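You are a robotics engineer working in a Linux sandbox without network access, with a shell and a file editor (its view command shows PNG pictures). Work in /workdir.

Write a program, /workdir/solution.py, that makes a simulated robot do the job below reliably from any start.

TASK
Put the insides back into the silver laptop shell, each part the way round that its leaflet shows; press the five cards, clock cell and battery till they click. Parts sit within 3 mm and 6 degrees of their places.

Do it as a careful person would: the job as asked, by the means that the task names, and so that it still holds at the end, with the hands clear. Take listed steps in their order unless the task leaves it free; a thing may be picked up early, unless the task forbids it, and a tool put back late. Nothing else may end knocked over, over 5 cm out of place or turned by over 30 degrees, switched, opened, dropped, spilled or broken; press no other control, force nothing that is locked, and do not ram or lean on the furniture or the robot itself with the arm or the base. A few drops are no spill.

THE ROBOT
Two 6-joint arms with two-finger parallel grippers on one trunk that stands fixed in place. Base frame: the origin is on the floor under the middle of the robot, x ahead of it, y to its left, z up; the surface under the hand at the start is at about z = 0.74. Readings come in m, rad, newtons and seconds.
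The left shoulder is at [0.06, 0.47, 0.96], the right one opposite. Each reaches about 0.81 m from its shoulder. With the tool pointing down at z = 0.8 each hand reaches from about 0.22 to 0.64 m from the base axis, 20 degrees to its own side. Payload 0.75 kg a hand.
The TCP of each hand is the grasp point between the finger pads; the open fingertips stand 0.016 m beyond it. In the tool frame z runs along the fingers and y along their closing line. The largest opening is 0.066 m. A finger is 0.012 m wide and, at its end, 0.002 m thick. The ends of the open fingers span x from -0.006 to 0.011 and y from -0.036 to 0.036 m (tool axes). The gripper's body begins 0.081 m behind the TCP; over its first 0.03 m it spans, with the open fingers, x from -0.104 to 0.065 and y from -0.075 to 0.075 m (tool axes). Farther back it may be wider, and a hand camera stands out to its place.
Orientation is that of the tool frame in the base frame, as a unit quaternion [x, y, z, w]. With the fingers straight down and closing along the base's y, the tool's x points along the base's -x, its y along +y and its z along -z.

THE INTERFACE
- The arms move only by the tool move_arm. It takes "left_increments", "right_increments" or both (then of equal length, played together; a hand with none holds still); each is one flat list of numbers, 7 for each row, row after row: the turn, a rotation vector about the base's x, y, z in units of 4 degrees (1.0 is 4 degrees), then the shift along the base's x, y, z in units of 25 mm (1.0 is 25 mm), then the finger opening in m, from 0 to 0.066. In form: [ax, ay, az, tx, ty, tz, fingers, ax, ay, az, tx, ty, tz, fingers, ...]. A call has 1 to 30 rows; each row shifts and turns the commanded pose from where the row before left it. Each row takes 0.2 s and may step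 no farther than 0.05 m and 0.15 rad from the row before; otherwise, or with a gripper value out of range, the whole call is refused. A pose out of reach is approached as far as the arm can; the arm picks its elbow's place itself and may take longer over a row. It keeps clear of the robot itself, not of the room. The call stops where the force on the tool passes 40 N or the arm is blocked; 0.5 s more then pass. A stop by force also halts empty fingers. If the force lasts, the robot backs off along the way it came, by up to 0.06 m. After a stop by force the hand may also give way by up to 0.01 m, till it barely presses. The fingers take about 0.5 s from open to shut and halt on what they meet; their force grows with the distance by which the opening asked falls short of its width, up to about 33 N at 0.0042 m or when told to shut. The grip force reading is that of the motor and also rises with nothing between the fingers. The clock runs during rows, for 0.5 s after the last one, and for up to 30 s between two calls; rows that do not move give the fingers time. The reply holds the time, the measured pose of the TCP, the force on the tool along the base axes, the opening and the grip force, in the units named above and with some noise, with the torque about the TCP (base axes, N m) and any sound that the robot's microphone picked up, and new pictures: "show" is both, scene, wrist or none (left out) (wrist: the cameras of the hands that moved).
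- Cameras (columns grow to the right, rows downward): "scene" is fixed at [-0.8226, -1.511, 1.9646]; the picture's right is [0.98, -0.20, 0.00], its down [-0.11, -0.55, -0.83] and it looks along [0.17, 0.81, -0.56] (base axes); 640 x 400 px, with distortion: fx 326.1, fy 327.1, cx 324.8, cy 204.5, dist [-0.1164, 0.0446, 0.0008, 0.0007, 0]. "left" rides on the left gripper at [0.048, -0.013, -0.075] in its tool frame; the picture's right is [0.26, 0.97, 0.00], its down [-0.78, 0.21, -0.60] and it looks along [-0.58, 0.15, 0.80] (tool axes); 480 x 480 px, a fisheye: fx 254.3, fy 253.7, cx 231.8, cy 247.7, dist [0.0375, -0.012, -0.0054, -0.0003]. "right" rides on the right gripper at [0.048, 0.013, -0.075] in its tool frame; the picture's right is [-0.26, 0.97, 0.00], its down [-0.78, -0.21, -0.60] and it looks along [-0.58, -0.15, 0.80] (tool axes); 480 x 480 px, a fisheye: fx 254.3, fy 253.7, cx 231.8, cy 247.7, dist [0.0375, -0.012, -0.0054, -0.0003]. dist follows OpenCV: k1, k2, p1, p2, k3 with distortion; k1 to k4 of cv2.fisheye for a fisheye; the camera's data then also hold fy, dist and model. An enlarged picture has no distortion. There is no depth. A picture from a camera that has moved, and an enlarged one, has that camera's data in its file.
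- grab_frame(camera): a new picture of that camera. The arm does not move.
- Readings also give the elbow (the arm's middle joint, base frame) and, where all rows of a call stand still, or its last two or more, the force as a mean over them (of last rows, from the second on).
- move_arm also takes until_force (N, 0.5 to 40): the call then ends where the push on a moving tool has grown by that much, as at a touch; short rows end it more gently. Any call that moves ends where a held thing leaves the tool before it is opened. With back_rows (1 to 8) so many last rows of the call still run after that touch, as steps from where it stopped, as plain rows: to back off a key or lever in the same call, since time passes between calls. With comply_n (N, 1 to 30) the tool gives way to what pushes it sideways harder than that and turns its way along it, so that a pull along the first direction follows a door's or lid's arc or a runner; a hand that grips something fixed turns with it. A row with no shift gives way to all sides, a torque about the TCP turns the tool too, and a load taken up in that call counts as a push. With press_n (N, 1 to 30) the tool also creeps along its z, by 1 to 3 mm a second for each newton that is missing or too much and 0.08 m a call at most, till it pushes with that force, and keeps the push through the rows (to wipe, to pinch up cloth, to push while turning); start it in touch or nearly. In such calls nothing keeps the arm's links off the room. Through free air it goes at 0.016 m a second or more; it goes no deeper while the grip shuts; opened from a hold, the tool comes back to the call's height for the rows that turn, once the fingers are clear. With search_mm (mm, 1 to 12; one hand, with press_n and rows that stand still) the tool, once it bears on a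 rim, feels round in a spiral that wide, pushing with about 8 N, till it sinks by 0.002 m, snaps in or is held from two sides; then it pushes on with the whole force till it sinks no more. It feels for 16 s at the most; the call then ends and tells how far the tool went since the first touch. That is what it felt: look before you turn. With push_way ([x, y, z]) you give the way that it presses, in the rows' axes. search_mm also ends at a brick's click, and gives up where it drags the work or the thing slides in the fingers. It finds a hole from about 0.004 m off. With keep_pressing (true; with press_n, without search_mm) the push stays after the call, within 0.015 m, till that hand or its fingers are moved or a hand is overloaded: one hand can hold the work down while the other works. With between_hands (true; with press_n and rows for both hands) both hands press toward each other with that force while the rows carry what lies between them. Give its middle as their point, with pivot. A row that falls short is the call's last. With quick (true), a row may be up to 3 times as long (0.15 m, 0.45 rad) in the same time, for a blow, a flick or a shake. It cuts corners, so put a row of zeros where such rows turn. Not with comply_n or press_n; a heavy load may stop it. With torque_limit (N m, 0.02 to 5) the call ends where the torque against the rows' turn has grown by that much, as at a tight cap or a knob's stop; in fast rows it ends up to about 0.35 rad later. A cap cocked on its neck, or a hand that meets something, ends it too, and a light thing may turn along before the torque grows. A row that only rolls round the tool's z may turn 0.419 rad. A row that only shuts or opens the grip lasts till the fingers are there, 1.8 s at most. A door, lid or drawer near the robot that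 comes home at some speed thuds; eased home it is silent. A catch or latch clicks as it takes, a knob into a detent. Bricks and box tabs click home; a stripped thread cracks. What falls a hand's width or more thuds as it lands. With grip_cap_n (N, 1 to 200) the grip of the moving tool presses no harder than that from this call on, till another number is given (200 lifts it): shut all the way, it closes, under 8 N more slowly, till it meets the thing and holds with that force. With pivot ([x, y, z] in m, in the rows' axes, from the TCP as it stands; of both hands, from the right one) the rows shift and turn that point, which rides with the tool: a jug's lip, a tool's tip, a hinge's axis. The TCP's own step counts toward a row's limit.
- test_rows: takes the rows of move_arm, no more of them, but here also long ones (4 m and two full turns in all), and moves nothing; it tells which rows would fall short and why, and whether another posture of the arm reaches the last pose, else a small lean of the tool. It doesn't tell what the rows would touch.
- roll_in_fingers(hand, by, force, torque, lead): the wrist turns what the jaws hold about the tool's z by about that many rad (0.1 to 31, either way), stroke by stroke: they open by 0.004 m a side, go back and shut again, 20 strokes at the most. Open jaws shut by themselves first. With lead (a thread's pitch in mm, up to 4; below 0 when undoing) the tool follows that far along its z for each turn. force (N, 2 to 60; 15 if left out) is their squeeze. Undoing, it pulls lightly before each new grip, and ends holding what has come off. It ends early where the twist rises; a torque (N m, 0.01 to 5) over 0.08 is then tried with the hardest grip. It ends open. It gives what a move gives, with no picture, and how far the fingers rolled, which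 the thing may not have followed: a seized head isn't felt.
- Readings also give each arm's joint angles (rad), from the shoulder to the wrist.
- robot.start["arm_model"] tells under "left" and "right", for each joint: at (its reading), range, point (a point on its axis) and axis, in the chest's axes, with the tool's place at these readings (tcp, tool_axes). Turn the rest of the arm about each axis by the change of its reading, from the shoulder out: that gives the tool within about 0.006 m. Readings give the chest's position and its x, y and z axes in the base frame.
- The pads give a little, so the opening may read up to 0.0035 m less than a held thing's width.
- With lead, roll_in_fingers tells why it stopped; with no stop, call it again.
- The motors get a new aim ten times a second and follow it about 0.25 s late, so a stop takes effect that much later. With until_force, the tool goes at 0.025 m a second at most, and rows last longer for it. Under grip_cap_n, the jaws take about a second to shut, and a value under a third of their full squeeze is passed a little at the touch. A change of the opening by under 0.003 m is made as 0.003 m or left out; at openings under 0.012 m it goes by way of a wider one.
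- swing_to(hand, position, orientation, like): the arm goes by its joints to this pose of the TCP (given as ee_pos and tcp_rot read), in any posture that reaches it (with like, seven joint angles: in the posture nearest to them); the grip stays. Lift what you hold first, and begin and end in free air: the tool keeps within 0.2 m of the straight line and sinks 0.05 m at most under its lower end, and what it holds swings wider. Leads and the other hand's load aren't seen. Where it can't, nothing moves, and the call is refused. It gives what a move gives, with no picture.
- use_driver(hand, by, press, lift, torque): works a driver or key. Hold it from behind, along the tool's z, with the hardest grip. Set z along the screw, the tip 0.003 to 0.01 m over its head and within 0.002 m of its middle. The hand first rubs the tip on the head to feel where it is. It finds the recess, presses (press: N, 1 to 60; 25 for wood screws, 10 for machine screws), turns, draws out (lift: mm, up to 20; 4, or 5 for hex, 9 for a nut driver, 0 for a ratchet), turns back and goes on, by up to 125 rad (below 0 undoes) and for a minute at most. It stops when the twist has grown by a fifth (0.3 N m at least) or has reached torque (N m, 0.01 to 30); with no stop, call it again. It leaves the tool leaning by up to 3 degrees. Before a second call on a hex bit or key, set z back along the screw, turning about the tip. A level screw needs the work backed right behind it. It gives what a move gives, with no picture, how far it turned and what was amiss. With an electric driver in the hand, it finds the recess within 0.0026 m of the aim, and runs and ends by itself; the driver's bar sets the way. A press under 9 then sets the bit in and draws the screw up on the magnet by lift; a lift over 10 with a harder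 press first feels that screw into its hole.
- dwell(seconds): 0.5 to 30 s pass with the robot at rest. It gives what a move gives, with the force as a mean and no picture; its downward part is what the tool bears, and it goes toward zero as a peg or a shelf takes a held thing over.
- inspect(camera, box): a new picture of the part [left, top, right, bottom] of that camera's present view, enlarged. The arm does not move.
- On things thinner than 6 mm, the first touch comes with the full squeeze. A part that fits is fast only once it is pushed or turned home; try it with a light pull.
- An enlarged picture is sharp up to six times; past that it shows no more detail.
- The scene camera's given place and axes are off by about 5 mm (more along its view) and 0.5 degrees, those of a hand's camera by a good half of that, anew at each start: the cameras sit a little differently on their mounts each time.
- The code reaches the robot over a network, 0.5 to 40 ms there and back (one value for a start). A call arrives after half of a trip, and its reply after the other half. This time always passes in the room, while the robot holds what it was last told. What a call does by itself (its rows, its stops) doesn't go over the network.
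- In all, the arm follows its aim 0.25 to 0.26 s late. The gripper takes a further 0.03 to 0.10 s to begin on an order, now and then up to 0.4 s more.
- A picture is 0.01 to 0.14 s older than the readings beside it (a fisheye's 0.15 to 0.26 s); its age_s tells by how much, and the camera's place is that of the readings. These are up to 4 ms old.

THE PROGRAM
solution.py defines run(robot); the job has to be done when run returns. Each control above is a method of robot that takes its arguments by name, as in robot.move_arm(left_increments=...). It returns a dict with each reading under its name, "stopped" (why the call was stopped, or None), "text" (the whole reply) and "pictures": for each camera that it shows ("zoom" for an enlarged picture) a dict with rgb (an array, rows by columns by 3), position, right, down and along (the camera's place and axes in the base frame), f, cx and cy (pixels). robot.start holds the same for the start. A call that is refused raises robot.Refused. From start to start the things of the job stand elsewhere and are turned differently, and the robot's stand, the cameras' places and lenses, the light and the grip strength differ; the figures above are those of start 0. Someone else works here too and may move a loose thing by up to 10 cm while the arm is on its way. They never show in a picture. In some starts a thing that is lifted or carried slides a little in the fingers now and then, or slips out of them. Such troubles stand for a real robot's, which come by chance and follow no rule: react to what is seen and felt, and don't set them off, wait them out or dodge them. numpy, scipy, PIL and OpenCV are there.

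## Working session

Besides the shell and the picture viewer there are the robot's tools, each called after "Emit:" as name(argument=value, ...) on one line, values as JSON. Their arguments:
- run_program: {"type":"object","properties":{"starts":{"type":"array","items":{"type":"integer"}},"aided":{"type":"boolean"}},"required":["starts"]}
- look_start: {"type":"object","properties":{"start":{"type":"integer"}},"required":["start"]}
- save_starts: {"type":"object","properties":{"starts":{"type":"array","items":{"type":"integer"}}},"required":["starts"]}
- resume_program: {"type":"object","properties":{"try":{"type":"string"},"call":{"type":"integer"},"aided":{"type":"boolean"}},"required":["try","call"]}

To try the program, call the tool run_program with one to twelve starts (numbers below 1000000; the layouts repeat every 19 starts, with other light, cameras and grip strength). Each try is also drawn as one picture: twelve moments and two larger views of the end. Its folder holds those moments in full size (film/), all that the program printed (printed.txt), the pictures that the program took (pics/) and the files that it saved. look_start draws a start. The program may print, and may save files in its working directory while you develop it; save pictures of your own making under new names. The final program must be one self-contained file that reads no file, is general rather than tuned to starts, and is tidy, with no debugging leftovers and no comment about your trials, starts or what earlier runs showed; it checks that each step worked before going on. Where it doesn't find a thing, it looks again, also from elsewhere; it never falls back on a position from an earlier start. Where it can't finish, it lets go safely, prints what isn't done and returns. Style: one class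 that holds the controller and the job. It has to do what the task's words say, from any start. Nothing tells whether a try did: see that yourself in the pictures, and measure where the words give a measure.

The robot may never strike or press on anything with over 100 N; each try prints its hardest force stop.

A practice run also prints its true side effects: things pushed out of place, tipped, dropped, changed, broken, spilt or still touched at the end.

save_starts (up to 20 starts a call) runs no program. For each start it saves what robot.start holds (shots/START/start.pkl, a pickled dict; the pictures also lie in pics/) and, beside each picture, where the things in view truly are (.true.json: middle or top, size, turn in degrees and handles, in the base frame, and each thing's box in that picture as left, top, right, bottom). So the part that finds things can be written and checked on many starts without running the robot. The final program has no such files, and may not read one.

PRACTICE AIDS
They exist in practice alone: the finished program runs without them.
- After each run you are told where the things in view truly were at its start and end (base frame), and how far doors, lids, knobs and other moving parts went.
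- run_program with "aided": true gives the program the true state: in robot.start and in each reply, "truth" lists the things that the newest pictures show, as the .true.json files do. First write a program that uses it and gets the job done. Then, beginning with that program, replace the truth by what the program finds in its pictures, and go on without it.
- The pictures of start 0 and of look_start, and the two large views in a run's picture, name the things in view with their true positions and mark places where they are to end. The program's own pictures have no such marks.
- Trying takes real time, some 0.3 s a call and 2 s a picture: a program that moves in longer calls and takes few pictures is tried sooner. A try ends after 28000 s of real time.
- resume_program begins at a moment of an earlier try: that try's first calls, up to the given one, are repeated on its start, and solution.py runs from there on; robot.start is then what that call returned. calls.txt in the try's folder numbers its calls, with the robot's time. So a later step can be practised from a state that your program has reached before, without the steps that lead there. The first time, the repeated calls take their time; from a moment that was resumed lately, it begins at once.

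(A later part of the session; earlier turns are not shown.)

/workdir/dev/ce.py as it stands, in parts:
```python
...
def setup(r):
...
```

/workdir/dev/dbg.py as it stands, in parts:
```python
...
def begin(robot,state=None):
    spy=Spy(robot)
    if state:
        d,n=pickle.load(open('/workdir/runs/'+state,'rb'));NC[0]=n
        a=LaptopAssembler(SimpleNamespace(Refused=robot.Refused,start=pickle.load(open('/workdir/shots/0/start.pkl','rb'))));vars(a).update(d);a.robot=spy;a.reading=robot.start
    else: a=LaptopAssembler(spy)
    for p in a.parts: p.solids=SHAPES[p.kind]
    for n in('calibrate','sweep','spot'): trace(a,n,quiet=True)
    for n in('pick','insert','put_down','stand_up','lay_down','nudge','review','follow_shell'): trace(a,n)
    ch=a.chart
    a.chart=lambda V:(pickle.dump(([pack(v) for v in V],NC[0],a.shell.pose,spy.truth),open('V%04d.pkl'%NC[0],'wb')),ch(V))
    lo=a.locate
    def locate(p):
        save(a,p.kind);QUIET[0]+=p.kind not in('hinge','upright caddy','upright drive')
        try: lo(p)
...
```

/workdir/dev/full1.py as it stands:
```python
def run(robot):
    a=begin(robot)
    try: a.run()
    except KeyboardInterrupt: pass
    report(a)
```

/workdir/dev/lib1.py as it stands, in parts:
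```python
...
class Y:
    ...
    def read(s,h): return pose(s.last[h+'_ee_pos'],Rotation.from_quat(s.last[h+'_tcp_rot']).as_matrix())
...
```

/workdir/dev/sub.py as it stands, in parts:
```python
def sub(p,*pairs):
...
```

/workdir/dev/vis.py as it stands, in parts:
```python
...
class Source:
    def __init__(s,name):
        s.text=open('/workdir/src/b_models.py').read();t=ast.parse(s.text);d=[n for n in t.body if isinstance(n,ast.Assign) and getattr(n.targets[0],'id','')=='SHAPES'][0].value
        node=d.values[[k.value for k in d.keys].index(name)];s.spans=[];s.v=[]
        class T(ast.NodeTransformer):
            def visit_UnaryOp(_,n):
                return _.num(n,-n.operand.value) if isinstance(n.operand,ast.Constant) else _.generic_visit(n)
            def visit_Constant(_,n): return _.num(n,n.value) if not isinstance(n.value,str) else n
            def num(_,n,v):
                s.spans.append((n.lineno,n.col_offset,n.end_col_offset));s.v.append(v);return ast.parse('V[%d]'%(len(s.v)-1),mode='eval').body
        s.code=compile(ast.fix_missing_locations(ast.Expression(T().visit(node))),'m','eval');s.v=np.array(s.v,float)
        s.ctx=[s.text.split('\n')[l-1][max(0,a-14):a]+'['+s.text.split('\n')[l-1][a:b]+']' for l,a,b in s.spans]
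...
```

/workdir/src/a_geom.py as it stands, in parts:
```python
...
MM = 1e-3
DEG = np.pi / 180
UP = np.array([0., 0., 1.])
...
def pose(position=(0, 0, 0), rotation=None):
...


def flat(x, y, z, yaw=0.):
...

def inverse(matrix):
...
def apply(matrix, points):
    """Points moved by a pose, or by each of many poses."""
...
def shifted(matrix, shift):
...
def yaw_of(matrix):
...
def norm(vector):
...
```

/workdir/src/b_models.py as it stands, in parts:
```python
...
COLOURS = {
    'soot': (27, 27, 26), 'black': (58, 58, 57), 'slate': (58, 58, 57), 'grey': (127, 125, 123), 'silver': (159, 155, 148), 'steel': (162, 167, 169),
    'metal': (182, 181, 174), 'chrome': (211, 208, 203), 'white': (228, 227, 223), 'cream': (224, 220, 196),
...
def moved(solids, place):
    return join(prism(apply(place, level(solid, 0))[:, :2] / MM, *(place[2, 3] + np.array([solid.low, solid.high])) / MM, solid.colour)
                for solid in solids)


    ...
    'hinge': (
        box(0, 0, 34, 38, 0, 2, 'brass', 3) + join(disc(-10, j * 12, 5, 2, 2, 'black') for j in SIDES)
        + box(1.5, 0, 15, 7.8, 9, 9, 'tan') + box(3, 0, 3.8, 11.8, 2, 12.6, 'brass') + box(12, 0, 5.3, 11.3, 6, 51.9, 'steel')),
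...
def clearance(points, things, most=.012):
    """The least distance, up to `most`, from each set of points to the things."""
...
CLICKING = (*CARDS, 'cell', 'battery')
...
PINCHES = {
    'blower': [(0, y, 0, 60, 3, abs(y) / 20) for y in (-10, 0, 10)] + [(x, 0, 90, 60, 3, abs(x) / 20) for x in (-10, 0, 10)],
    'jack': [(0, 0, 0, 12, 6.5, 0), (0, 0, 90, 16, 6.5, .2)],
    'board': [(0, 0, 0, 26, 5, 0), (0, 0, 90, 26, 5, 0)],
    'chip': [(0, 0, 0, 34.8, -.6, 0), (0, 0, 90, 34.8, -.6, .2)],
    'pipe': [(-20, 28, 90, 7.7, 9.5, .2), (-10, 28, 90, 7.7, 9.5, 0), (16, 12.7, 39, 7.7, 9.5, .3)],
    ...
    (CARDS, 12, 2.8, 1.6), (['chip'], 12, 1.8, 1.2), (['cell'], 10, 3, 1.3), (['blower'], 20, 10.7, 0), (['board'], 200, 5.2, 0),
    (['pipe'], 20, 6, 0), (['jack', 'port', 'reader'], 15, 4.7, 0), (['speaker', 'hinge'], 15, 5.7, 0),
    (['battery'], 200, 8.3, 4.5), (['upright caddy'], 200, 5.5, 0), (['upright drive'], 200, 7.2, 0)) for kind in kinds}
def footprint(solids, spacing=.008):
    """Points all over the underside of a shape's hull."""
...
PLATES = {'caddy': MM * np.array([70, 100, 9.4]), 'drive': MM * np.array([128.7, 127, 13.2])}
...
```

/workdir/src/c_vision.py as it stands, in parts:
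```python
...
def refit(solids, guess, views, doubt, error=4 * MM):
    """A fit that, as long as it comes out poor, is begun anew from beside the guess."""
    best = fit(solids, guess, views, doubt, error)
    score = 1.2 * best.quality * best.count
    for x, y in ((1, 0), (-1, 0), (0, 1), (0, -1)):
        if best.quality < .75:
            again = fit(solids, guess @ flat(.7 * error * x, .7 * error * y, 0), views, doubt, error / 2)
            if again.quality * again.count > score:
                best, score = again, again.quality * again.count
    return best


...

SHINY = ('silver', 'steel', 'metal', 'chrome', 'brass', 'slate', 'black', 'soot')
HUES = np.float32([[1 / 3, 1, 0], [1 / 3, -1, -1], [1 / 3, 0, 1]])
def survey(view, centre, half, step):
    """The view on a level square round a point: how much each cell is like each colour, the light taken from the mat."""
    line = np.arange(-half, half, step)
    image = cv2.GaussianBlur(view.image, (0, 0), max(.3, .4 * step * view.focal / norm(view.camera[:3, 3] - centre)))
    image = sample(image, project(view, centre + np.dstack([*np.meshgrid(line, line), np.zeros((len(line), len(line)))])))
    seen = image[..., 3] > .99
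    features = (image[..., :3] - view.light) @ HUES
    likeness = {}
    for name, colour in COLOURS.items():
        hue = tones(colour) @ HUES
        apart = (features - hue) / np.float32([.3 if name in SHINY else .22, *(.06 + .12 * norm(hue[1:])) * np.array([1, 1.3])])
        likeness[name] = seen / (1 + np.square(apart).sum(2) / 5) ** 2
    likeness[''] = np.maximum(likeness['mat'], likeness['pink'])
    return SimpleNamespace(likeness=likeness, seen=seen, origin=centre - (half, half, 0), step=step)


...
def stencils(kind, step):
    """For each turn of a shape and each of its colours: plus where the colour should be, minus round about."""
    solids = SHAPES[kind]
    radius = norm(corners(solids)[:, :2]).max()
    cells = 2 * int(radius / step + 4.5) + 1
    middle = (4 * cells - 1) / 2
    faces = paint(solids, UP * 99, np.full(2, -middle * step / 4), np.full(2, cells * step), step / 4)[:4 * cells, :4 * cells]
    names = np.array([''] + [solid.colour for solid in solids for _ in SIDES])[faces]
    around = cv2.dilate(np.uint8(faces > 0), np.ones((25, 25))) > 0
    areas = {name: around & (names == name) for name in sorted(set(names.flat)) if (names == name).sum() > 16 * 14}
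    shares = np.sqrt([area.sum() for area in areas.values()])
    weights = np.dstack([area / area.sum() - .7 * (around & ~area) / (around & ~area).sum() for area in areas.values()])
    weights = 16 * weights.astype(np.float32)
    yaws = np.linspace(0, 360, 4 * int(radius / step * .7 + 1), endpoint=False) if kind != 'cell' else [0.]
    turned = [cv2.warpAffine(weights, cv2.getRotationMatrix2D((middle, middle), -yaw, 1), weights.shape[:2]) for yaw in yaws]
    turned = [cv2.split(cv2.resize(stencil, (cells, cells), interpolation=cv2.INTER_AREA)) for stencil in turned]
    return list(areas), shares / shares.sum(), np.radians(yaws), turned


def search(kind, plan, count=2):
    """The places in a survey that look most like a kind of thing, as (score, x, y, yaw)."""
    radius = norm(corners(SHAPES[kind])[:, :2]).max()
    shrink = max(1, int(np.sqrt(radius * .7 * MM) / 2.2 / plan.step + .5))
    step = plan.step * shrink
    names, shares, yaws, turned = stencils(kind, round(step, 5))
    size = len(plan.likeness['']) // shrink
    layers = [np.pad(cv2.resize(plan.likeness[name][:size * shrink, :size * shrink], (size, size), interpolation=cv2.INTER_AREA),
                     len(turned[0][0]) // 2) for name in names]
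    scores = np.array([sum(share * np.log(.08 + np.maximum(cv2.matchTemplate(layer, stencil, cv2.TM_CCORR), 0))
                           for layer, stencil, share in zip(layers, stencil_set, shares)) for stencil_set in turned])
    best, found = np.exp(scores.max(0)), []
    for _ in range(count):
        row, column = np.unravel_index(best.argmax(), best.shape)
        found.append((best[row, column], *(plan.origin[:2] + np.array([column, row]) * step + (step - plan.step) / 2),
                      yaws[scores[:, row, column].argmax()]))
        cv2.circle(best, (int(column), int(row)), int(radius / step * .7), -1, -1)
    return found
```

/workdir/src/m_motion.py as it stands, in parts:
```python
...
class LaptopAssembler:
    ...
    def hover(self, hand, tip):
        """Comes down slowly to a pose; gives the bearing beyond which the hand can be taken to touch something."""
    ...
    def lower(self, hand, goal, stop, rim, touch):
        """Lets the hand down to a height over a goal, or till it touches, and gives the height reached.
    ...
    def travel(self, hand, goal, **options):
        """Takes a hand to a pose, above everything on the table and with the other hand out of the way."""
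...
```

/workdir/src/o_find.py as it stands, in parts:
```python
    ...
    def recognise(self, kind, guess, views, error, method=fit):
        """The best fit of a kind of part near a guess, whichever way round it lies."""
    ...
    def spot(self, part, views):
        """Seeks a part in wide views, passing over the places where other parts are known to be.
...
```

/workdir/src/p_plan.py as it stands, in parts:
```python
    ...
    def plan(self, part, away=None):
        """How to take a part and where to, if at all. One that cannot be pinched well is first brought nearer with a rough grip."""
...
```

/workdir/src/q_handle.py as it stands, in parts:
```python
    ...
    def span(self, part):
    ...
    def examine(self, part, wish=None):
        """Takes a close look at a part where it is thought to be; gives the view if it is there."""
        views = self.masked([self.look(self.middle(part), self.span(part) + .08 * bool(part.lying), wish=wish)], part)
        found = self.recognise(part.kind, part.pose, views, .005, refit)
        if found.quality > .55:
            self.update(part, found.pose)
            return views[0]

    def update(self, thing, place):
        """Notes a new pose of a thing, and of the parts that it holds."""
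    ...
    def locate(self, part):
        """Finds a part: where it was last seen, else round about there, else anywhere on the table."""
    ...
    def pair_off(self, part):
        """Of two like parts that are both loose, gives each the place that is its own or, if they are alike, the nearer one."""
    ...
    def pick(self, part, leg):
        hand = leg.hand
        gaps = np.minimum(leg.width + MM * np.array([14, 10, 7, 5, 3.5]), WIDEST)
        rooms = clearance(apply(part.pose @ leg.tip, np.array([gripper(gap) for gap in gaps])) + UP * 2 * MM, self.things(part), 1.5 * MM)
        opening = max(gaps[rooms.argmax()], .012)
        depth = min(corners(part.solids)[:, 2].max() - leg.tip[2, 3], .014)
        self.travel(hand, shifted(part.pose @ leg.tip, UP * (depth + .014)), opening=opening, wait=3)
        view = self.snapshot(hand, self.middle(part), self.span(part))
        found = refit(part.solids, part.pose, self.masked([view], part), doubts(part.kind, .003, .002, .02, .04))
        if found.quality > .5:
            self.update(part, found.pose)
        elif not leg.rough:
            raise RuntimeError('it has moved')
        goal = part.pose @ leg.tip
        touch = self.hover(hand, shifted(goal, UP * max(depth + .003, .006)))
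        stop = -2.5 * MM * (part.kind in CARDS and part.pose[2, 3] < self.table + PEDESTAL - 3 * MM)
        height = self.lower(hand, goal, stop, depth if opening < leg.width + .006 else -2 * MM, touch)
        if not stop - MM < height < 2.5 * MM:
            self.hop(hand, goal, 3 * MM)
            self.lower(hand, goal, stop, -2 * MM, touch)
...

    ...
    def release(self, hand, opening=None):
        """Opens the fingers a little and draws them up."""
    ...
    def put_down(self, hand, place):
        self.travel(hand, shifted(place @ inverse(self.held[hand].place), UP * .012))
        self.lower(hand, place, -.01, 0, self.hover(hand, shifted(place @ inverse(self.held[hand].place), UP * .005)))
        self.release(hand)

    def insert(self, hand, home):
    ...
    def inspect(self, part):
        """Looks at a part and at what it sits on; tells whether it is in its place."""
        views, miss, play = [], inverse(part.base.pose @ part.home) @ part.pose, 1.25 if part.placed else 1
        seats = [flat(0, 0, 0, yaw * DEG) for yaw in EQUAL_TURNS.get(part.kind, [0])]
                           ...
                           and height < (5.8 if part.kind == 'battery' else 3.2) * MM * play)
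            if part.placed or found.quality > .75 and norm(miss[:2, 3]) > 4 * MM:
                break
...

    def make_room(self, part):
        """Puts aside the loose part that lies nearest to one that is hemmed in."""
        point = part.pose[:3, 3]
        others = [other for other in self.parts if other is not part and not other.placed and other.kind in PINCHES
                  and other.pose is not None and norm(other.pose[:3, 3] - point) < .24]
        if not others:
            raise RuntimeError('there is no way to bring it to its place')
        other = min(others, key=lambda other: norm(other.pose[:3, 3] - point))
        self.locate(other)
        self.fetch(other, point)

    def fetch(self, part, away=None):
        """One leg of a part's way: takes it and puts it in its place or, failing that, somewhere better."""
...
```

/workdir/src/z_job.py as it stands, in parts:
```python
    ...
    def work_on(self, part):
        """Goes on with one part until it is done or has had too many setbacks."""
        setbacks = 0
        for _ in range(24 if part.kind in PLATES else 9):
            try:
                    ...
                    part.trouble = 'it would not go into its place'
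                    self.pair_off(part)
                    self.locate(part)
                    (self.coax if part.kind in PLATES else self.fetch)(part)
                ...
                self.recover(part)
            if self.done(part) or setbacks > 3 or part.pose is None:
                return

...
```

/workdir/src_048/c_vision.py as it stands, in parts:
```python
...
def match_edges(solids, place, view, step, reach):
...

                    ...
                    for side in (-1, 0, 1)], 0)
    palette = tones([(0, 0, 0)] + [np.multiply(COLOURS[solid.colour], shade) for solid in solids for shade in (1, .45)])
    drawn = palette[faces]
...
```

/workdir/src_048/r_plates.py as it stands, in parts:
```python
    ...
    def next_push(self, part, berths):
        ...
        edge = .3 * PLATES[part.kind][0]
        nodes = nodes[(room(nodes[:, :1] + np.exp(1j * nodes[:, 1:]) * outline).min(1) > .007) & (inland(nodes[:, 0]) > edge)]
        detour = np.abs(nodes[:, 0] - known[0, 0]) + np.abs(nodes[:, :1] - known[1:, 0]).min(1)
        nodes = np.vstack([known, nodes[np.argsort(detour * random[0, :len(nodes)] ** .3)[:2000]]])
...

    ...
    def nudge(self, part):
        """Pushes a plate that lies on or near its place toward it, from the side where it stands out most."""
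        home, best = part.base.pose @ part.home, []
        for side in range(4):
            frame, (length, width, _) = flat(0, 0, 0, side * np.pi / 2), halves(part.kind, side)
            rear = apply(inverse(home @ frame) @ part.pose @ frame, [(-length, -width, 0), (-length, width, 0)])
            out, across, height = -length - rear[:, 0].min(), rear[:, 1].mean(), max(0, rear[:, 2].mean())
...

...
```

View /tmp/a.png

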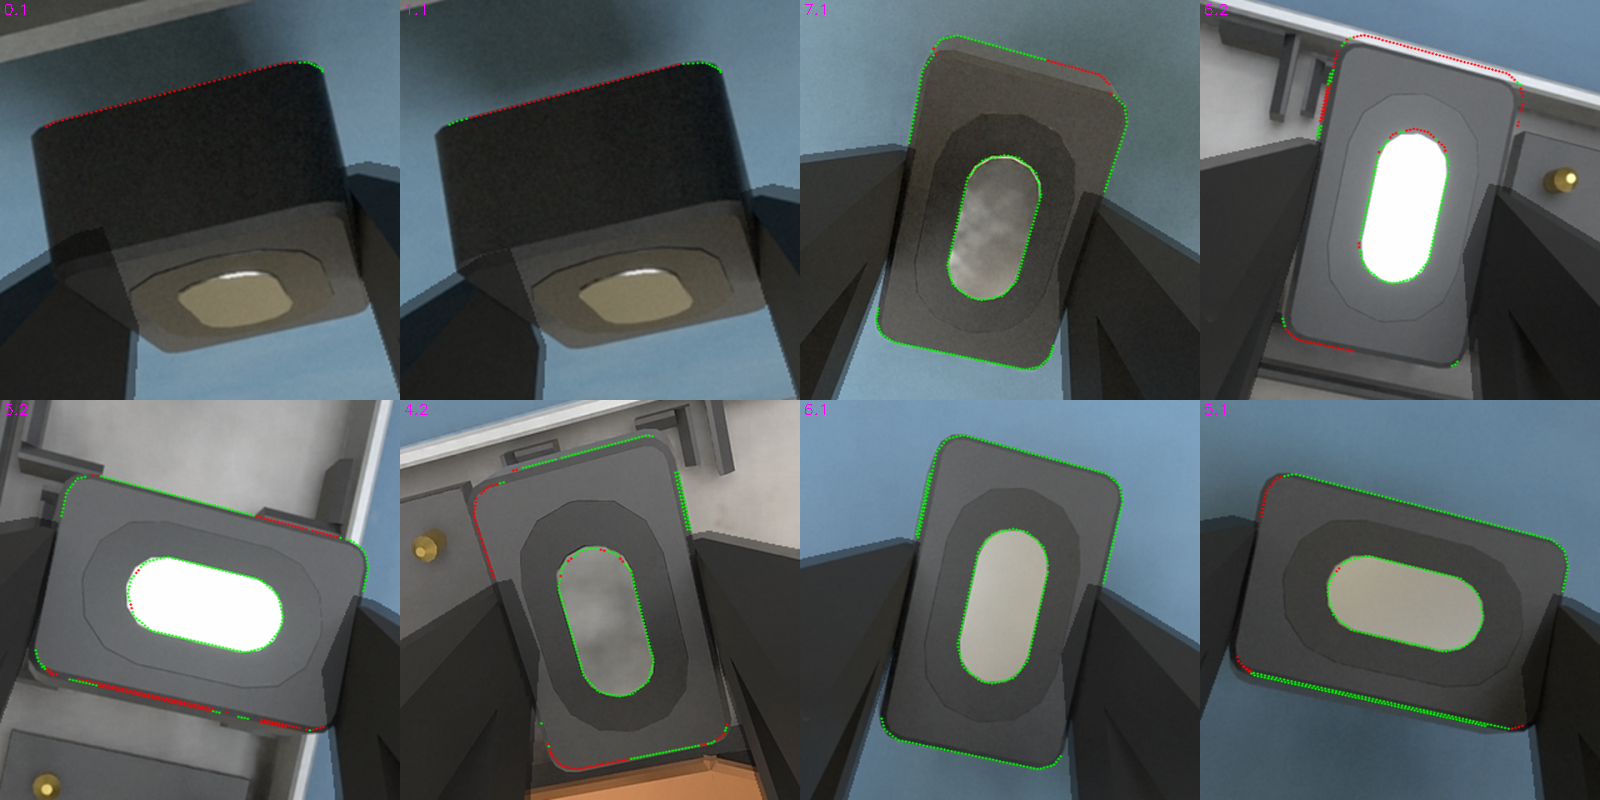

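```bash
cd /workdir && python3 - <<'EOF'
exec(open('dev/sub.py').read())
sub('src/c_vision.py',"for solid in solids\n                                   for shade in (1, 1 if solid.colour == 'slate' else .45)])","for solid in solids for shade in (1, .45)])",
"'brass', 'slate', ","'brass', ",
"score = 1.2 * best.quality * best.count","score = 1.45 * best.quality * best.count")
sub('src/b_models.py'," 'slate': (58, 58, 57),","",
"(['speaker', 'hinge'], 15, 5.7, 0),","(['speaker'], 25, 5.7, 0), (['hinge'], 15, 5.7, 0),")
sub('src/q_handle.py',
"found = self.recognise(part.kind, part.pose, views, .005, refit)","found = self.recognise(part.kind, part.pose, views, .012 if part.kind in PLATES else .005, refit)",
"""        if found.quality > .5:
            self.update(part, found.pose)
        elif not leg.rough:""","""        if found.quality > (.35 if part.lying else .5):
            self.update(part, found.pose)
        elif not leg.rough:""",
"""        self.travel(hand, shifted(place @ inverse(self.held[hand].place), UP * .012))
        self.lower(hand, place, -.01, 0, self.hover(hand, shifted(place @ inverse(self.held[hand].place), UP * .005)))
        self.release(hand)
""","""        part, tip = self.held[hand].part, place @ inverse(self.held[hand].place)
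        self.travel(hand, shifted(tip, UP * .012))
        self.lower(hand, place, -.01, 0, self.hover(hand, shifted(tip, UP * .005)))
        self.release(hand)
        if part.lying:
            part.pose = flat(*part.pose[:2, 3], place[2, 3], yaw_of(part.pose))
""",
'''"""Looks at a part and at what it sits on; tells whether it is in its place."""''','''"""Looks at a part and at what it sits on; tells whether it is in its place.
        A small part that will not click takes two views to show its height and tilt."""''',
"""            if part.placed or found.quality > .75 and norm(miss[:2, 3]) > 4 * MM:""",
"""            if part.placed and part.kind in (*CLICKING, *PLATES, 'board') or found.quality > .75 and norm(miss[:2, 3]) > 4 * MM:""",
'''    def make_room(self, part):
        """Puts aside the loose part that lies nearest to one that is hemmed in."""
        point = part.pose[:3, 3]
        others = [other for other in self.parts if other is not part and not other.placed and other.kind in PINCHES
                  and other.pose is not None and norm(other.pose[:3, 3] - point) < .24]
        if not others:
            raise RuntimeError('there is no way to bring it to its place')
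        other = min(others, key=lambda other: norm(other.pose[:3, 3] - point))
        self.locate(other)
        self.fetch(other, point)
''','''    def loose(self, without):
        return [part for part in self.parts if part is not without and not part.placed and part.pose is not None]

    def put_aside(self, part, point):
        self.locate(part)
        if part.kind not in PINCHES:
            raise RuntimeError('the %s is in its way' % part.kind)
        self.fetch(part, point)

    def make_room(self, part):
        """Puts aside the loose part that lies nearest to one that is hemmed in."""
        point = part.pose[:3, 3]
        others = [other for other in self.loose(part) if other.kind in PINCHES and norm(other.pose[:3, 3] - point) < .24]
        if not others:
            raise RuntimeError('there is no way to bring it to its place')
        self.put_aside(min(others, key=lambda other: norm(other.pose[:3, 3] - point)), point)

    def clear_place(self, part):
        """Puts aside the loose parts that lie where one belongs."""
        own = part.lying or part
        home = part.base.pose @ own.home
        for other in self.loose(part):
            if clearance(apply(home, footprint(own.solids))[None] - UP * .02, [other])[0] < -2 * MM:
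                self.put_aside(other, home[:3, 3])
''')
sub('src/r_plates.py',"""        home, best = part.base.pose @ part.home, []
""","""        home, best = part.base.pose @ part.home, []
        if abs(yaw_of(inverse(home) @ part.pose)) > 30 * DEG:
            raise RuntimeError('it lies across the shell')
""")
sub('src/z_job.py',"""        setbacks = 0
        for _ in range(24 if part.kind in PLATES else 9):""","""        setbacks, (attempts, patience) = 0, (32, 8) if part.kind in PLATES or part.lying else (10, 4)
        for _ in range(attempts):""",
"""                    self.pair_off(part)
""","""                    self.clear_place(part)
                    self.pair_off(part)
""",
"setbacks > 3 or","setbacks >= patience or")
EOF
grep -n "def clearance" -A16 src/b_models.py | head -5; bash dev/mk.sh dev/dbg.py dev/job.py dev/full1.py
```

```text
152:def clearance(points, things, most=.012):
153-    """The least distance, up to `most`, from each set of points to the things."""
154-    flat_points = points.reshape(-1, 3)
155-    least = np.full(len(flat_points), most)
156-    for thing in things:
1916 solution.py
```

```bash
cd /workdir && for r in runs/053_* runs/054_* runs/055_* runs/048_*; do echo $r $(ls -tr --time-style=+%H:%M:%S -l $r/pics/*.png | awk '{print $6}' | sed -n '1p;$p') $(ls -tr --time-style=+%H:%M:%S -l $r/*.pkl | awk '{print $6}' | sed -n '1p;$p') $(ls $r/pics/*.png | wc -l) $(tail -1 $r/log.txt | cut -c1-50); done; nproc
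```

```text
runs/053_start2 00:00:00 00:00:00 23:23:46 23:50:31 345 1381 STATE end t=2890 cpu=489
runs/053_start4 00:00:00 00:00:00 23:23:46 01:13:37 602 1684 STATE end t=6168 cpu=4748
runs/053_start6 00:00:00 00:00:00 23:23:42 23:41:21 271 823 STATE end t=1883 cpu=340
runs/053_start8 00:00:00 00:00:00 23:23:47 23:36:44 154 869 STATE end t=1436 cpu=122
runs/054_start13 00:00:00 00:00:00 01:19:25 01:30:07 41 81 STATE end t=169 cpu=91
runs/054_start14 00:00:00 00:00:00 01:25:25 01:30:23 41 80 STATE end t=179 cpu=88
runs/054_start15 00:00:00 00:00:00 01:19:16 01:19:16 41 81 > spot caddy
runs/054_start16 00:00:00 00:00:00 01:19:24 01:19:24 41 81 > spot blower
runs/054_start17 00:00:00 00:00:00 01:25:06 01:30:19 41 81 STATE end t=180 cpu=93
runs/054_start18 00:00:00 00:00:00 01:19:19 01:19:19 41 80 > spot board
runs/054_start19 00:00:00 00:00:00 01:25:21 01:30:23 41 81 STATE end t=183 cpu=92
runs/054_start2 00:00:00 00:00:00 01:19:14 01:19:14 41 80 > spot blower
runs/054_start4 00:00:00 00:00:00 01:19:13 01:19:13 41 81 > spot pipe
runs/054_start6 00:00:00 00:00:00 01:19:26 01:19:26 41 81 > spot battery
runs/055_start2 00:00:00 00:00:00 01:42:12 02:17:05 475 2101 STATE end t=4007 cpu=373
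runs/055_start4 00:00:00 00:00:00 01:42:14 01:59:53 221 1119 STATE end t=2118 cpu=158
runs/048_start0 00:00:00 00:00:00 20:48:09 21:35:01 897 3159 STATE end t=5475 cpu=507
runs/048_start1 00:00:00 00:00:00 20:48:08 21:06:15 262 1309 STATE end t=2397 cpu=196
runs/048_start5 00:00:00 00:00:00 20:48:09 21:19:03 633 2043 STATE end t=3592 cpu=388
runs/048_start7 00:00:00 00:00:00 20:48:10 21:15:17 550 1919 STATE end t=3271 cpu=328
2
```

```bash
cd /workdir && python3 - <<'EOF'
exec(open('dev/sub.py').read())
sub('src/c_vision.py',
"likeness[name] = seen / (1 + np.square(apart).sum(2) / 5) ** 2","likeness[name] = np.float16(seen / (1 + np.square(apart).sum(2) / 5) ** 2)",
"""    turned = [cv2.warpAffine(weights, cv2.getRotationMatrix2D((middle, middle), -yaw, 1), weights.shape[:2]) for yaw in yaws]
""","""    turned = (cv2.warpAffine(weights, cv2.getRotationMatrix2D((middle, middle), -yaw, 1), weights.shape[:2]) for yaw in yaws)
""",
"""    layers = [np.pad(cv2.resize(plan.likeness[name][:size * shrink, :size * shrink], (size, size), interpolation=cv2.INTER_AREA),
                     len(turned[0][0]) // 2) for name in names]
""","""    layers = [np.float32(plan.likeness[name][:size * shrink, :size * shrink]) for name in names]
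    layers = [np.pad(cv2.resize(layer, (size, size), interpolation=cv2.INTER_AREA), len(turned[0][0]) // 2) for layer in layers]
""")
sub('src/r_plates.py',"""        nodes = nodes[(room(nodes[:, :1] + np.exp(1j * nodes[:, 1:]) * outline).min(1) > .007) & (inland(nodes[:, 0]) > edge)]
""","""        nodes = nodes[inland(nodes[:, 0]) > edge]
        for point in outline:
            nodes = nodes[room(nodes[:, 0] + np.exp(1j * nodes[:, 1]) * point) > .007]
""")
EOF
sed -i "s/^for p in a.parts:/for p in a.parts[13:15]:/" /tmp/m1.py; python3 /tmp/m1.py; python3 - <<'EOF'
import cProfile,pstats,os
os.chdir('/workdir')
exec(open('dev/ce.py').read())
a,V=setup('runs/054_start4')
cProfile.run("for part in sorted(a.parts,key=lambda p:-a.span(p)): a.spot(part,V)",'/tmp/prof')
pstats.Stats('/tmp/prof').sort_stats('tottime').print_stats(8)
EOF
```

```text
import rss 99 peak 99 cpu 1
views rss 166 peak 182 cpu 1
shell search rss 191 peak 200 cpu 1
plans rss 331 peak 331 cpu 3
{'soot': dtype('float16'), 'black': dtype('float16')}
chart rss 347 peak 367 cpu 5
spot rss 387 peak 422 cpu 35
del rss 324 peak 387 cpu 35
caddy rss 286 peak 341 cpu 51
drive rss 322 peak 322 cpu 59
Mon Dec 28 02:36:16 2026    /tmp/prof

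         1996380 function calls in 26.653 seconds

   Ordered by: internal time
   List reduced from 298 to 8 due to restriction <8>

   ncalls  tottime  percall  cumtime  percall filename:lineno(function)
    71604   18.738    0.000   18.738    0.000 {matchTemplate}
    87966    2.494    0.000   21.232    0.000 <string>:270(<genexpr>)
    16362    0.526    0.000   21.758    0.001 {built-in method builtins.sum}
      360    0.488    0.001   23.446    0.065 <string>:261(search)
      376    0.432    0.001    0.432    0.001 {GaussianBlur}
    14910    0.402    0.000    0.402    0.000 {method 'reduce' of 'numpy.ufunc' objects}
      392    0.357    0.001    2.324    0.006 <string>:88(match_edges)
   149389    0.307    0.000    0.307    0.000 {built-in method numpy.array}
```

Emit:
run_program(starts=[3,6,8,9,10,11,12], aided=true)

```text
start 3: the program ran to its end; ended at 2078 s after 1174 calls; force stops 0; side effects: none; picture: runs/056_start3/film.png
truly, at the start (base frame, m): silver laptop shell middle [0.363, 0.001, 0.749], turned -93.0 degrees; blue main board middle [0.299, 0.289, 0.748], turned -90.0 degrees; black blower middle [0.259, 0.488, 0.745], turned -36.0 degrees; disk caddy middle [0.384, 0.432, 0.745], turned -99.0 degrees; slim disc drive middle [0.294, -0.334, 0.747], turned -104.0 degrees; card reader middle [0.273, -0.478, 0.744], turned 129.0 degrees; small port board middle [0.638, -0.456, 0.744], turned 59.0 degrees; yellow charging jack middle [0.307, -0.228, 0.747], turned -102.0 degrees; small speaker middle [0.654, 0.263, 0.746], turned 102.0 degrees; left lid hinge middle [0.563, 0.481, 0.766], turned 0.0 degrees; small speaker middle [0.535, -0.172, 0.746], turned -170.0 degrees; right lid hinge middle [0.688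, 0.348, 0.766], turned -163.0 degrees; copper heat pipe middle [0.489, 0.28, 0.746], turned -97.0 degrees; dual core chip middle [0.531, -0.464, 0.755], turned -2.0 degrees; long battery block middle [0.558, 0.025, 0.749], turned -79.0 degrees; memory card middle [0.538, -0.268, 0.754], turned -92.0 degrees
truly, at the end (base frame, m): silver laptop shell middle [0.366, -0.002, 0.749], turned -94.0 degrees; blue main board middle [0.342, 0.022, 0.756], turned -93.0 degrees; black blower middle [0.405, 0.124, 0.749], turned -93.0 degrees; disk caddy middle [0.309, 0.144, 0.749], turned -94.0 degrees; slim disc drive middle [0.36, -0.123, 0.751], turned -93.0 degrees; card reader middle [0.268, -0.089, 0.748], turned -94.0 degrees; small port board middle [0.264, -0.16, 0.748], turned -93.0 degrees; yellow charging jack middle [0.249, -0.132, 0.751], turned -94.0 degrees; small speaker middle [0.469, 0.114, 0.75], turned 86.0 degrees; left lid hinge middle [0.472, 0.152, 0.776], turned -94.0 degrees; small speaker middle [0.454, -0.129, 0.75], turned 86.0 degrees; right lid hinge middle [0.451, -0.169, 0.776], turned -94.0 degrees; copper heat pipe middle [0.404, 0.108, 0.752], turned -93.0 degrees; dual core chip middle [0.401, 0.054, 0.753], turned -93.0 degrees; long battery block middle [0.461, -0.008, 0.753], turned -94.0 degrees; memory card middle [0.386, -0.03, 0.754], turned -94.0 degrees
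t=2078 NOT DONE: []

start 6: the program ran to its end; ended at 2026 s after 1075 calls; force stops 1, the hardest at 40 N; side effects: none; picture: runs/056_start6/film.png
truly, at the start (base frame, m): silver laptop shell middle [0.435, -0.055, 0.749], turned -88.0 degrees; blue main board middle [0.378, 0.244, 0.748], turned -84.0 degrees; black blower middle [0.295, 0.384, 0.745], turned -96.0 degrees; disk caddy middle [0.417, 0.42, 0.745], turned -55.0 degrees; slim disc drive middle [0.352, -0.334, 0.747], turned -97.0 degrees; card reader middle [0.399, -0.53, 0.744], turned 95.0 degrees; small port board middle [0.267, -0.096, 0.744], turned 33.0 degrees; yellow charging jack middle [0.332, -0.455, 0.747], turned 85.0 degrees; small speaker middle [0.631, -0.225, 0.746], turned 64.0 degrees; left lid hinge middle [0.605, 0.128, 0.766], turned -43.0 degrees; small speaker middle [0.69, -0.283, 0.746], turned 161.0 degrees; right lid hinge middle [0.692, 0.284, 0.766], turned -176.0 degrees; copper heat pipe middle [0.619, 0.212, 0.746], turned 3.0 degrees; dual core chip middle [0.604, -0.487, 0.755], turned 8.0 degrees; long battery block middle [0.635, -0.044, 0.749], turned -94.0 degrees; memory card middle [0.575, -0.294, 0.754], turned -82.0 degrees
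truly, at the end (base frame, m): silver laptop shell middle [0.437, -0.055, 0.749], turned -88.0 degrees; blue main board middle [0.411, -0.033, 0.756], turned -88.0 degrees; black blower middle [0.464, 0.074, 0.749], turned -87.0 degrees; disk caddy middle [0.367, 0.086, 0.749], turned -89.0 degrees; slim disc drive middle [0.442, -0.176, 0.751], turned -88.0 degrees; card reader middle [0.347, -0.15, 0.748], turned -88.0 degrees; small port board middle [0.349, -0.222, 0.748], turned -89.0 degrees; yellow charging jack middle [0.332, -0.195, 0.751], turned -88.0 degrees; small speaker middle [0.529, 0.069, 0.75], turned -89.0 degrees; left lid hinge middle [0.528, 0.109, 0.776], turned -88.0 degrees; small speaker middle [0.536, -0.174, 0.75], turned 92.0 degrees; right lid hinge middle [0.538, -0.213, 0.776], turned -88.0 degrees; copper heat pipe middle [0.466, 0.057, 0.752], turned -89.0 degrees; long battery block middle [0.532, -0.053, 0.753], turned -88.0 degrees; memory card middle [0.372, -0.084, 0.754], turned -88.0 degrees; memory card middle [0.46, -0.081, 0.754], turned -88.0 degrees
t=2026 NOT DONE: []

start 8: the program ran to its end; ended at 2670 s after 1448 calls; force stops 0; side effects: none; picture: runs/056_start8/film.png
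truly, at the start (base frame, m): silver laptop shell middle [0.347, -0.016, 0.749], turned -88.0 degrees; blue main board middle [0.325, 0.313, 0.748], turned -114.0 degrees; black blower middle [0.259, 0.497, 0.745], turned -73.0 degrees; slim disc drive middle [0.289, -0.315, 0.747], turned -93.0 degrees; card reader middle [0.221, -0.48, 0.744], turned -26.0 degrees; small port board middle [0.297, -0.494, 0.744], turned -173.0 degrees; yellow charging jack middle [0.311, -0.412, 0.747], turned 51.0 degrees; small speaker middle [0.57, -0.186, 0.746], turned -22.0 degrees; small speaker middle [0.692, -0.396, 0.746], turned -83.0 degrees; right lid hinge middle [0.716, 0.351, 0.766], turned 36.0 degrees; copper heat pipe middle [0.571, 0.258, 0.745], turned -164.0 degrees; dual core chip middle [0.528, -0.47, 0.755], turned 3.0 degrees; long battery block middle [0.585, 0.025, 0.749], turned -75.0 degrees; memory card middle [0.517, -0.275, 0.754], turned -87.0 degrees; memory card middle [0.52, -0.339, 0.754], turned 93.0 degrees; storage card middle [0.528, -0.402, 0.754], turned -87.0 degrees
truly, at the end (base frame, m): silver laptop shell middle [0.347, -0.018, 0.749], turned -88.0 degrees; blue main board middle [0.321, 0.004, 0.756], turned -88.0 degrees; black blower middle [0.374, 0.111, 0.749], turned -87.0 degrees; disk caddy middle [0.277, 0.123, 0.749], turned -88.0 degrees; slim disc drive middle [0.354, -0.139, 0.751], turned -88.0 degrees; card reader middle [0.259, -0.113, 0.748], turned -88.0 degrees; small port board middle [0.261, -0.185, 0.748], turned -88.0 degrees; yellow charging jack middle [0.244, -0.158, 0.751], turned -88.0 degrees; small speaker middle [0.44, 0.107, 0.75], turned 92.0 degrees; left lid hinge middle [0.439, 0.146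, 0.776], turned -89.0 degrees; small speaker middle [0.448, -0.136, 0.75], turned -88.0 degrees; right lid hinge middle [0.504, -0.067, 0.768], turned 44.0 degrees; copper heat pipe middle [0.376, 0.095, 0.752], turned -89.0 degrees; long battery block middle [0.442, -0.014, 0.753], turned -88.0 degrees; memory card middle [0.37, -0.044, 0.754], turned -88.0 degrees; memory card middle [0.282, -0.047, 0.754], turned -88.0 degrees
Not done: the hinge (it was not found).
t=2670 NOT DONE: [('hinge', 'it was not found')]

start 9: the program ran to its end; ended at 3395 s after 1801 calls; force stops 1, the hardest at 40 N; side effects: none; picture: runs/056_start9/film.png
truly, at the start (base frame, m): silver laptop shell middle [0.421, 0.04, 0.749], turned -89.0 degrees; blue main board middle [0.354, 0.369, 0.748], turned -95.0 degrees; black blower middle [0.329, 0.545, 0.745], turned -86.0 degrees; disk caddy middle [0.444, 0.527, 0.745], turned 101.0 degrees; slim disc drive middle [0.316, -0.251, 0.747], turned 165.0 degrees; card reader middle [0.396, -0.404, 0.744], turned -58.0 degrees; small port board middle [0.292, -0.381, 0.744], turned -64.0 degrees; yellow charging jack middle [0.268, -0.084, 0.747], turned -32.0 degrees; small speaker middle [0.712, 0.35, 0.746], turned 12.0 degrees; left lid hinge middle [0.695, 0.496, 0.766], turned 149.0 degrees; small speaker middle [0.605, -0.086, 0.746], turned -115.0 degrees; right lid hinge middle [0.694, 0.422, 0.766], turned 77.0 degrees; copper heat pipe middle [0.586, 0.324, 0.751], turned -59.0 degrees; dual core chip middle [0.657, -0.421, 0.755], turned -6.0 degrees; long battery block middle [0.628, 0.073, 0.749], turned -88.0 degrees; memory card middle [0.677, -0.226, 0.754], turned -96.0 degrees
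truly, at the end (base frame, m): silver laptop shell middle [0.42, 0.041, 0.749], turned -89.0 degrees; blue main board middle [0.395, 0.063, 0.756], turned -89.0 degrees; black blower middle [0.449, 0.169, 0.749], turned -89.0 degrees; disk caddy middle [0.351, 0.182, 0.749], turned -89.0 degrees; slim disc drive middle [0.397, -0.229, 0.747], turned -92.0 degrees; card reader middle [0.33, -0.053, 0.748], turned -89.0 degrees; small port board middle [0.332, -0.125, 0.748], turned -89.0 degrees; yellow charging jack middle [0.315, -0.098, 0.751], turned -89.0 degrees; small speaker middle [0.513, 0.165, 0.75], turned 91.0 degrees; left lid hinge middle [0.513, 0.204, 0.776], turned -88.0 degrees; copper heat pipe middle [0.451, 0.153, 0.752], turned -89.0 degrees; dual core chip middle [0.452, 0.099, 0.753], turned -89.0 degrees; long battery block middle [0.515, 0.043, 0.753], turned -89.0 degrees; memory card middle [0.66, -0.195, 0.745], turned 84.0 degrees; memory card middle [0.443, 0.014, 0.754], turned -89.0 degrees; storage card middle [0.452, 0.057, 0.754], turned -90.0 degrees
WATCHDOG
t=3395 NOT DONE: [('memory', 'it was not found'), ('upright drive', 'the fingers missed it')]

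start 10: the program ran to its end; ended at 3215 s after 1801 calls; force stops 0; side effects: none; picture: runs/056_start10/film.png
truly, at the start (base frame, m): silver laptop shell middle [0.323, 0.046, 0.749], turned -95.0 degrees; blue main board middle [0.254, 0.346, 0.748], turned -86.0 degrees; black blower middle [0.209, 0.503, 0.745], turned 177.0 degrees; disk caddy middle [0.327, 0.493, 0.745], turned -87.0 degrees; slim disc drive middle [0.248, -0.274, 0.747], turned -86.0 degrees; card reader middle [0.274, -0.461, 0.744], turned 43.0 degrees; small port board middle [0.255, -0.379, 0.744], turned 66.0 degrees; yellow charging jack middle [0.206, -0.433, 0.747], turned -80.0 degrees; small speaker middle [0.568, 0.222, 0.746], turned -153.0 degrees; left lid hinge middle [0.53, 0.556, 0.766], turned -1.0 degrees; small speaker middle [0.692, -0.331, 0.746], turned -95.0 degrees; right lid hinge middle [0.55, 0.455, 0.766], turned -70.0 degrees; copper heat pipe middle [0.641, 0.343, 0.743], turned -164.0 degrees; dual core chip middle [0.486, -0.405, 0.755], turned 5.0 degrees; long battery block middle [0.548, 0.079, 0.749], turned -79.0 degrees; memory card middle [0.467, -0.21, 0.754], turned -85.0 degrees
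truly, at the end (base frame, m): silver laptop shell middle [0.323, 0.044, 0.749], turned -95.0 degrees; blue main board middle [0.299, 0.068, 0.756], turned -95.0 degrees; black blower middle [0.365, 0.169, 0.749], turned -94.0 degrees; disk caddy middle [0.269, 0.191, 0.749], turned -95.0 degrees; slim disc drive middle [0.235, -0.201, 0.747], turned -95.0 degrees; card reader middle [0.223, -0.04, 0.748], turned -95.0 degrees; small port board middle [0.217, -0.112, 0.748], turned -95.0 degrees; yellow charging jack middle [0.203, -0.083, 0.751], turned -95.0 degrees; small speaker middle [0.428, 0.157, 0.75], turned -95.0 degrees; left lid hinge middle [0.433, 0.196, 0.776], turned -96.0 degrees; small speaker middle [0.408, -0.086, 0.75], turned -95.0 degrees; right lid hinge middle [0.405, -0.125, 0.776], turned -94.0 degrees; copper heat pipe middle [0.365, 0.152, 0.752], turned -95.0 degrees; dual core chip middle [0.36, 0.099, 0.753], turned -95.0 degrees; long battery block middle [0.417, 0.036, 0.753], turned -95.0 degrees; memory card middle [0.343, 0.015, 0.754], turned -95.0 degrees
WATCHDOG
t=3215 NOT DONE: [('modem', 'it was not found'), ('drive', 'it would not go into its place')]

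start 11: the program ran to its end; ended at 3029 s after 1801 calls; force stops 0; side effects: none; picture: runs/056_start11/film.png
truly, at the start (base frame, m): silver laptop shell middle [0.391, 0.138, 0.749], turned -87.0 degrees; blue main board middle [0.328, 0.422, 0.748], turned -89.0 degrees; black blower middle [0.241, 0.663, 0.745], turned -10.0 degrees; disk caddy middle [0.4, 0.599, 0.745], turned -116.0 degrees; slim disc drive middle [0.295, -0.172, 0.747], turned -94.0 degrees; card reader middle [0.238, -0.305, 0.744], turned -136.0 degrees; small port board middle [0.718, -0.253, 0.744], turned 114.0 degrees; yellow charging jack middle [0.313, -0.294, 0.747], turned -86.0 degrees; small speaker middle [0.564, 0.3, 0.746], turned -161.0 degrees; left lid hinge middle [0.67, 0.336, 0.766], turned 143.0 degrees; small speaker middle [0.607, -0.025, 0.746], turned -139.0 degrees; right lid hinge middle [0.661, 0.447, 0.766], turned -6.0 degrees; copper heat pipe middle [0.532, 0.53, 0.753], turned -89.0 degrees; dual core chip middle [0.533, -0.335, 0.755], turned 2.0 degrees; long battery block middle [0.572, 0.129, 0.749], turned -91.0 degrees; memory card middle [0.525, -0.139, 0.754], turned -88.0 degrees
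truly, at the end (base frame, m): silver laptop shell middle [0.41, 0.138, 0.749], turned -87.0 degrees; blue main board middle [0.383, 0.159, 0.756], turned -87.0 degrees; black blower middle [0.435, 0.268, 0.749], turned -86.0 degrees; disk caddy middle [0.338, 0.278, 0.749], turned -87.0 degrees; slim disc drive middle [0.417, 0.017, 0.751], turned -87.0 degrees; card reader middle [0.322, 0.042, 0.748], turned -87.0 degrees; small port board middle [0.326, -0.03, 0.748], turned -87.0 degrees; yellow charging jack middle [0.308, -0.003, 0.751], turned -87.0 degrees; small speaker middle [0.5, 0.265, 0.75], turned -87.0 degrees; left lid hinge middle [0.498, 0.304, 0.776], turned -88.0 degrees; small speaker middle [0.511, 0.021, 0.75], turned 93.0 degrees; right lid hinge middle [0.661, 0.447, 0.766], turned -6.0 degrees; copper heat pipe middle [0.435, 0.251, 0.752], turned -86.0 degrees; dual core chip middle [0.439, 0.197, 0.753], turned -87.0 degrees; long battery block middle [0.505, 0.143, 0.753], turned -87.0 degrees; memory card middle [0.433, 0.112, 0.754], turned -87.0 degrees
WATCHDOG
t=3029 NOT DONE: [('memory', 'it slipped out of the fingers'), ('battery', 'it did not click'), ('hinge', 'it would not go into its place')]

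start 12: the program ran to its end; ended at 2980 s after 1801 calls; force stops 0; side effects: lap hinge right is still touched; picture: runs/056_start12/film.png
truly, at the start (base frame, m): silver laptop shell middle [0.365, 0.135, 0.749], turned -92.0 degrees; blue main board middle [0.318, 0.458, 0.748], turned -88.0 degrees; black blower middle [0.26, 0.629, 0.745], turned 154.0 degrees; disk caddy middle [0.387, 0.587, 0.745], turned -87.0 degrees; slim disc drive middle [0.308, -0.149, 0.747], turned -88.0 degrees; card reader middle [0.279, -0.319, 0.744], turned -26.0 degrees; small port board middle [0.355, -0.264, 0.744], turned -4.0 degrees; yellow charging jack middle [0.287, -0.258, 0.747], turned -112.0 degrees; small speaker middle [0.653, 0.409, 0.746], turned 156.0 degrees; left lid hinge middle [0.592, 0.369, 0.766], turned 158.0 degrees; small speaker middle [0.548, -0.061, 0.746], turned -109.0 degrees; right lid hinge middle [0.66, 0.518, 0.766], turned 15.0 degrees; copper heat pipe middle [0.503, 0.52, 0.753], turned -88.0 degrees; dual core chip middle [0.54, -0.337, 0.755], turned 2.0 degrees; long battery block middle [0.603, 0.161, 0.749], turned -96.0 degrees; memory card middle [0.533, -0.141, 0.754], turned -88.0 degrees
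truly, at the end (base frame, m): silver laptop shell middle [0.385, 0.126, 0.749], turned -92.0 degrees; blue main board middle [0.36, 0.15, 0.756], turned -92.0 degrees; black blower middle [0.421, 0.252, 0.749], turned -92.0 degrees; disk caddy middle [0.324, 0.271, 0.749], turned -92.0 degrees; slim disc drive middle [0.382, 0.004, 0.751], turned -92.0 degrees; card reader middle [0.29, 0.037, 0.748], turned -92.0 degrees; small port board middle [0.287, -0.035, 0.748], turned -92.0 degrees; yellow charging jack middle [0.272, -0.007, 0.751], turned -92.0 degrees; small speaker middle [0.486, 0.244, 0.75], turned 88.0 degrees; left lid hinge middle [0.487, 0.283, 0.776], turned -92.0 degrees; small speaker middle [0.477, 0.001, 0.75], turned -92.0 degrees; right lid hinge middle [0.665, 0.519, 0.766], turned 16.0 degrees; copper heat pipe middle [0.42, 0.237, 0.752], turned -92.0 degrees; dual core chip middle [0.419, 0.183, 0.753], turned -92.0 degrees; long battery block middle [0.48, 0.122, 0.753], turned -92.0 degrees; memory card middle [0.406, 0.098, 0.754], turned -92.0 degrees
WATCHDOG
t=2980 NOT DONE: [('hinge', 'it is not in the fingers as it should be')]
```

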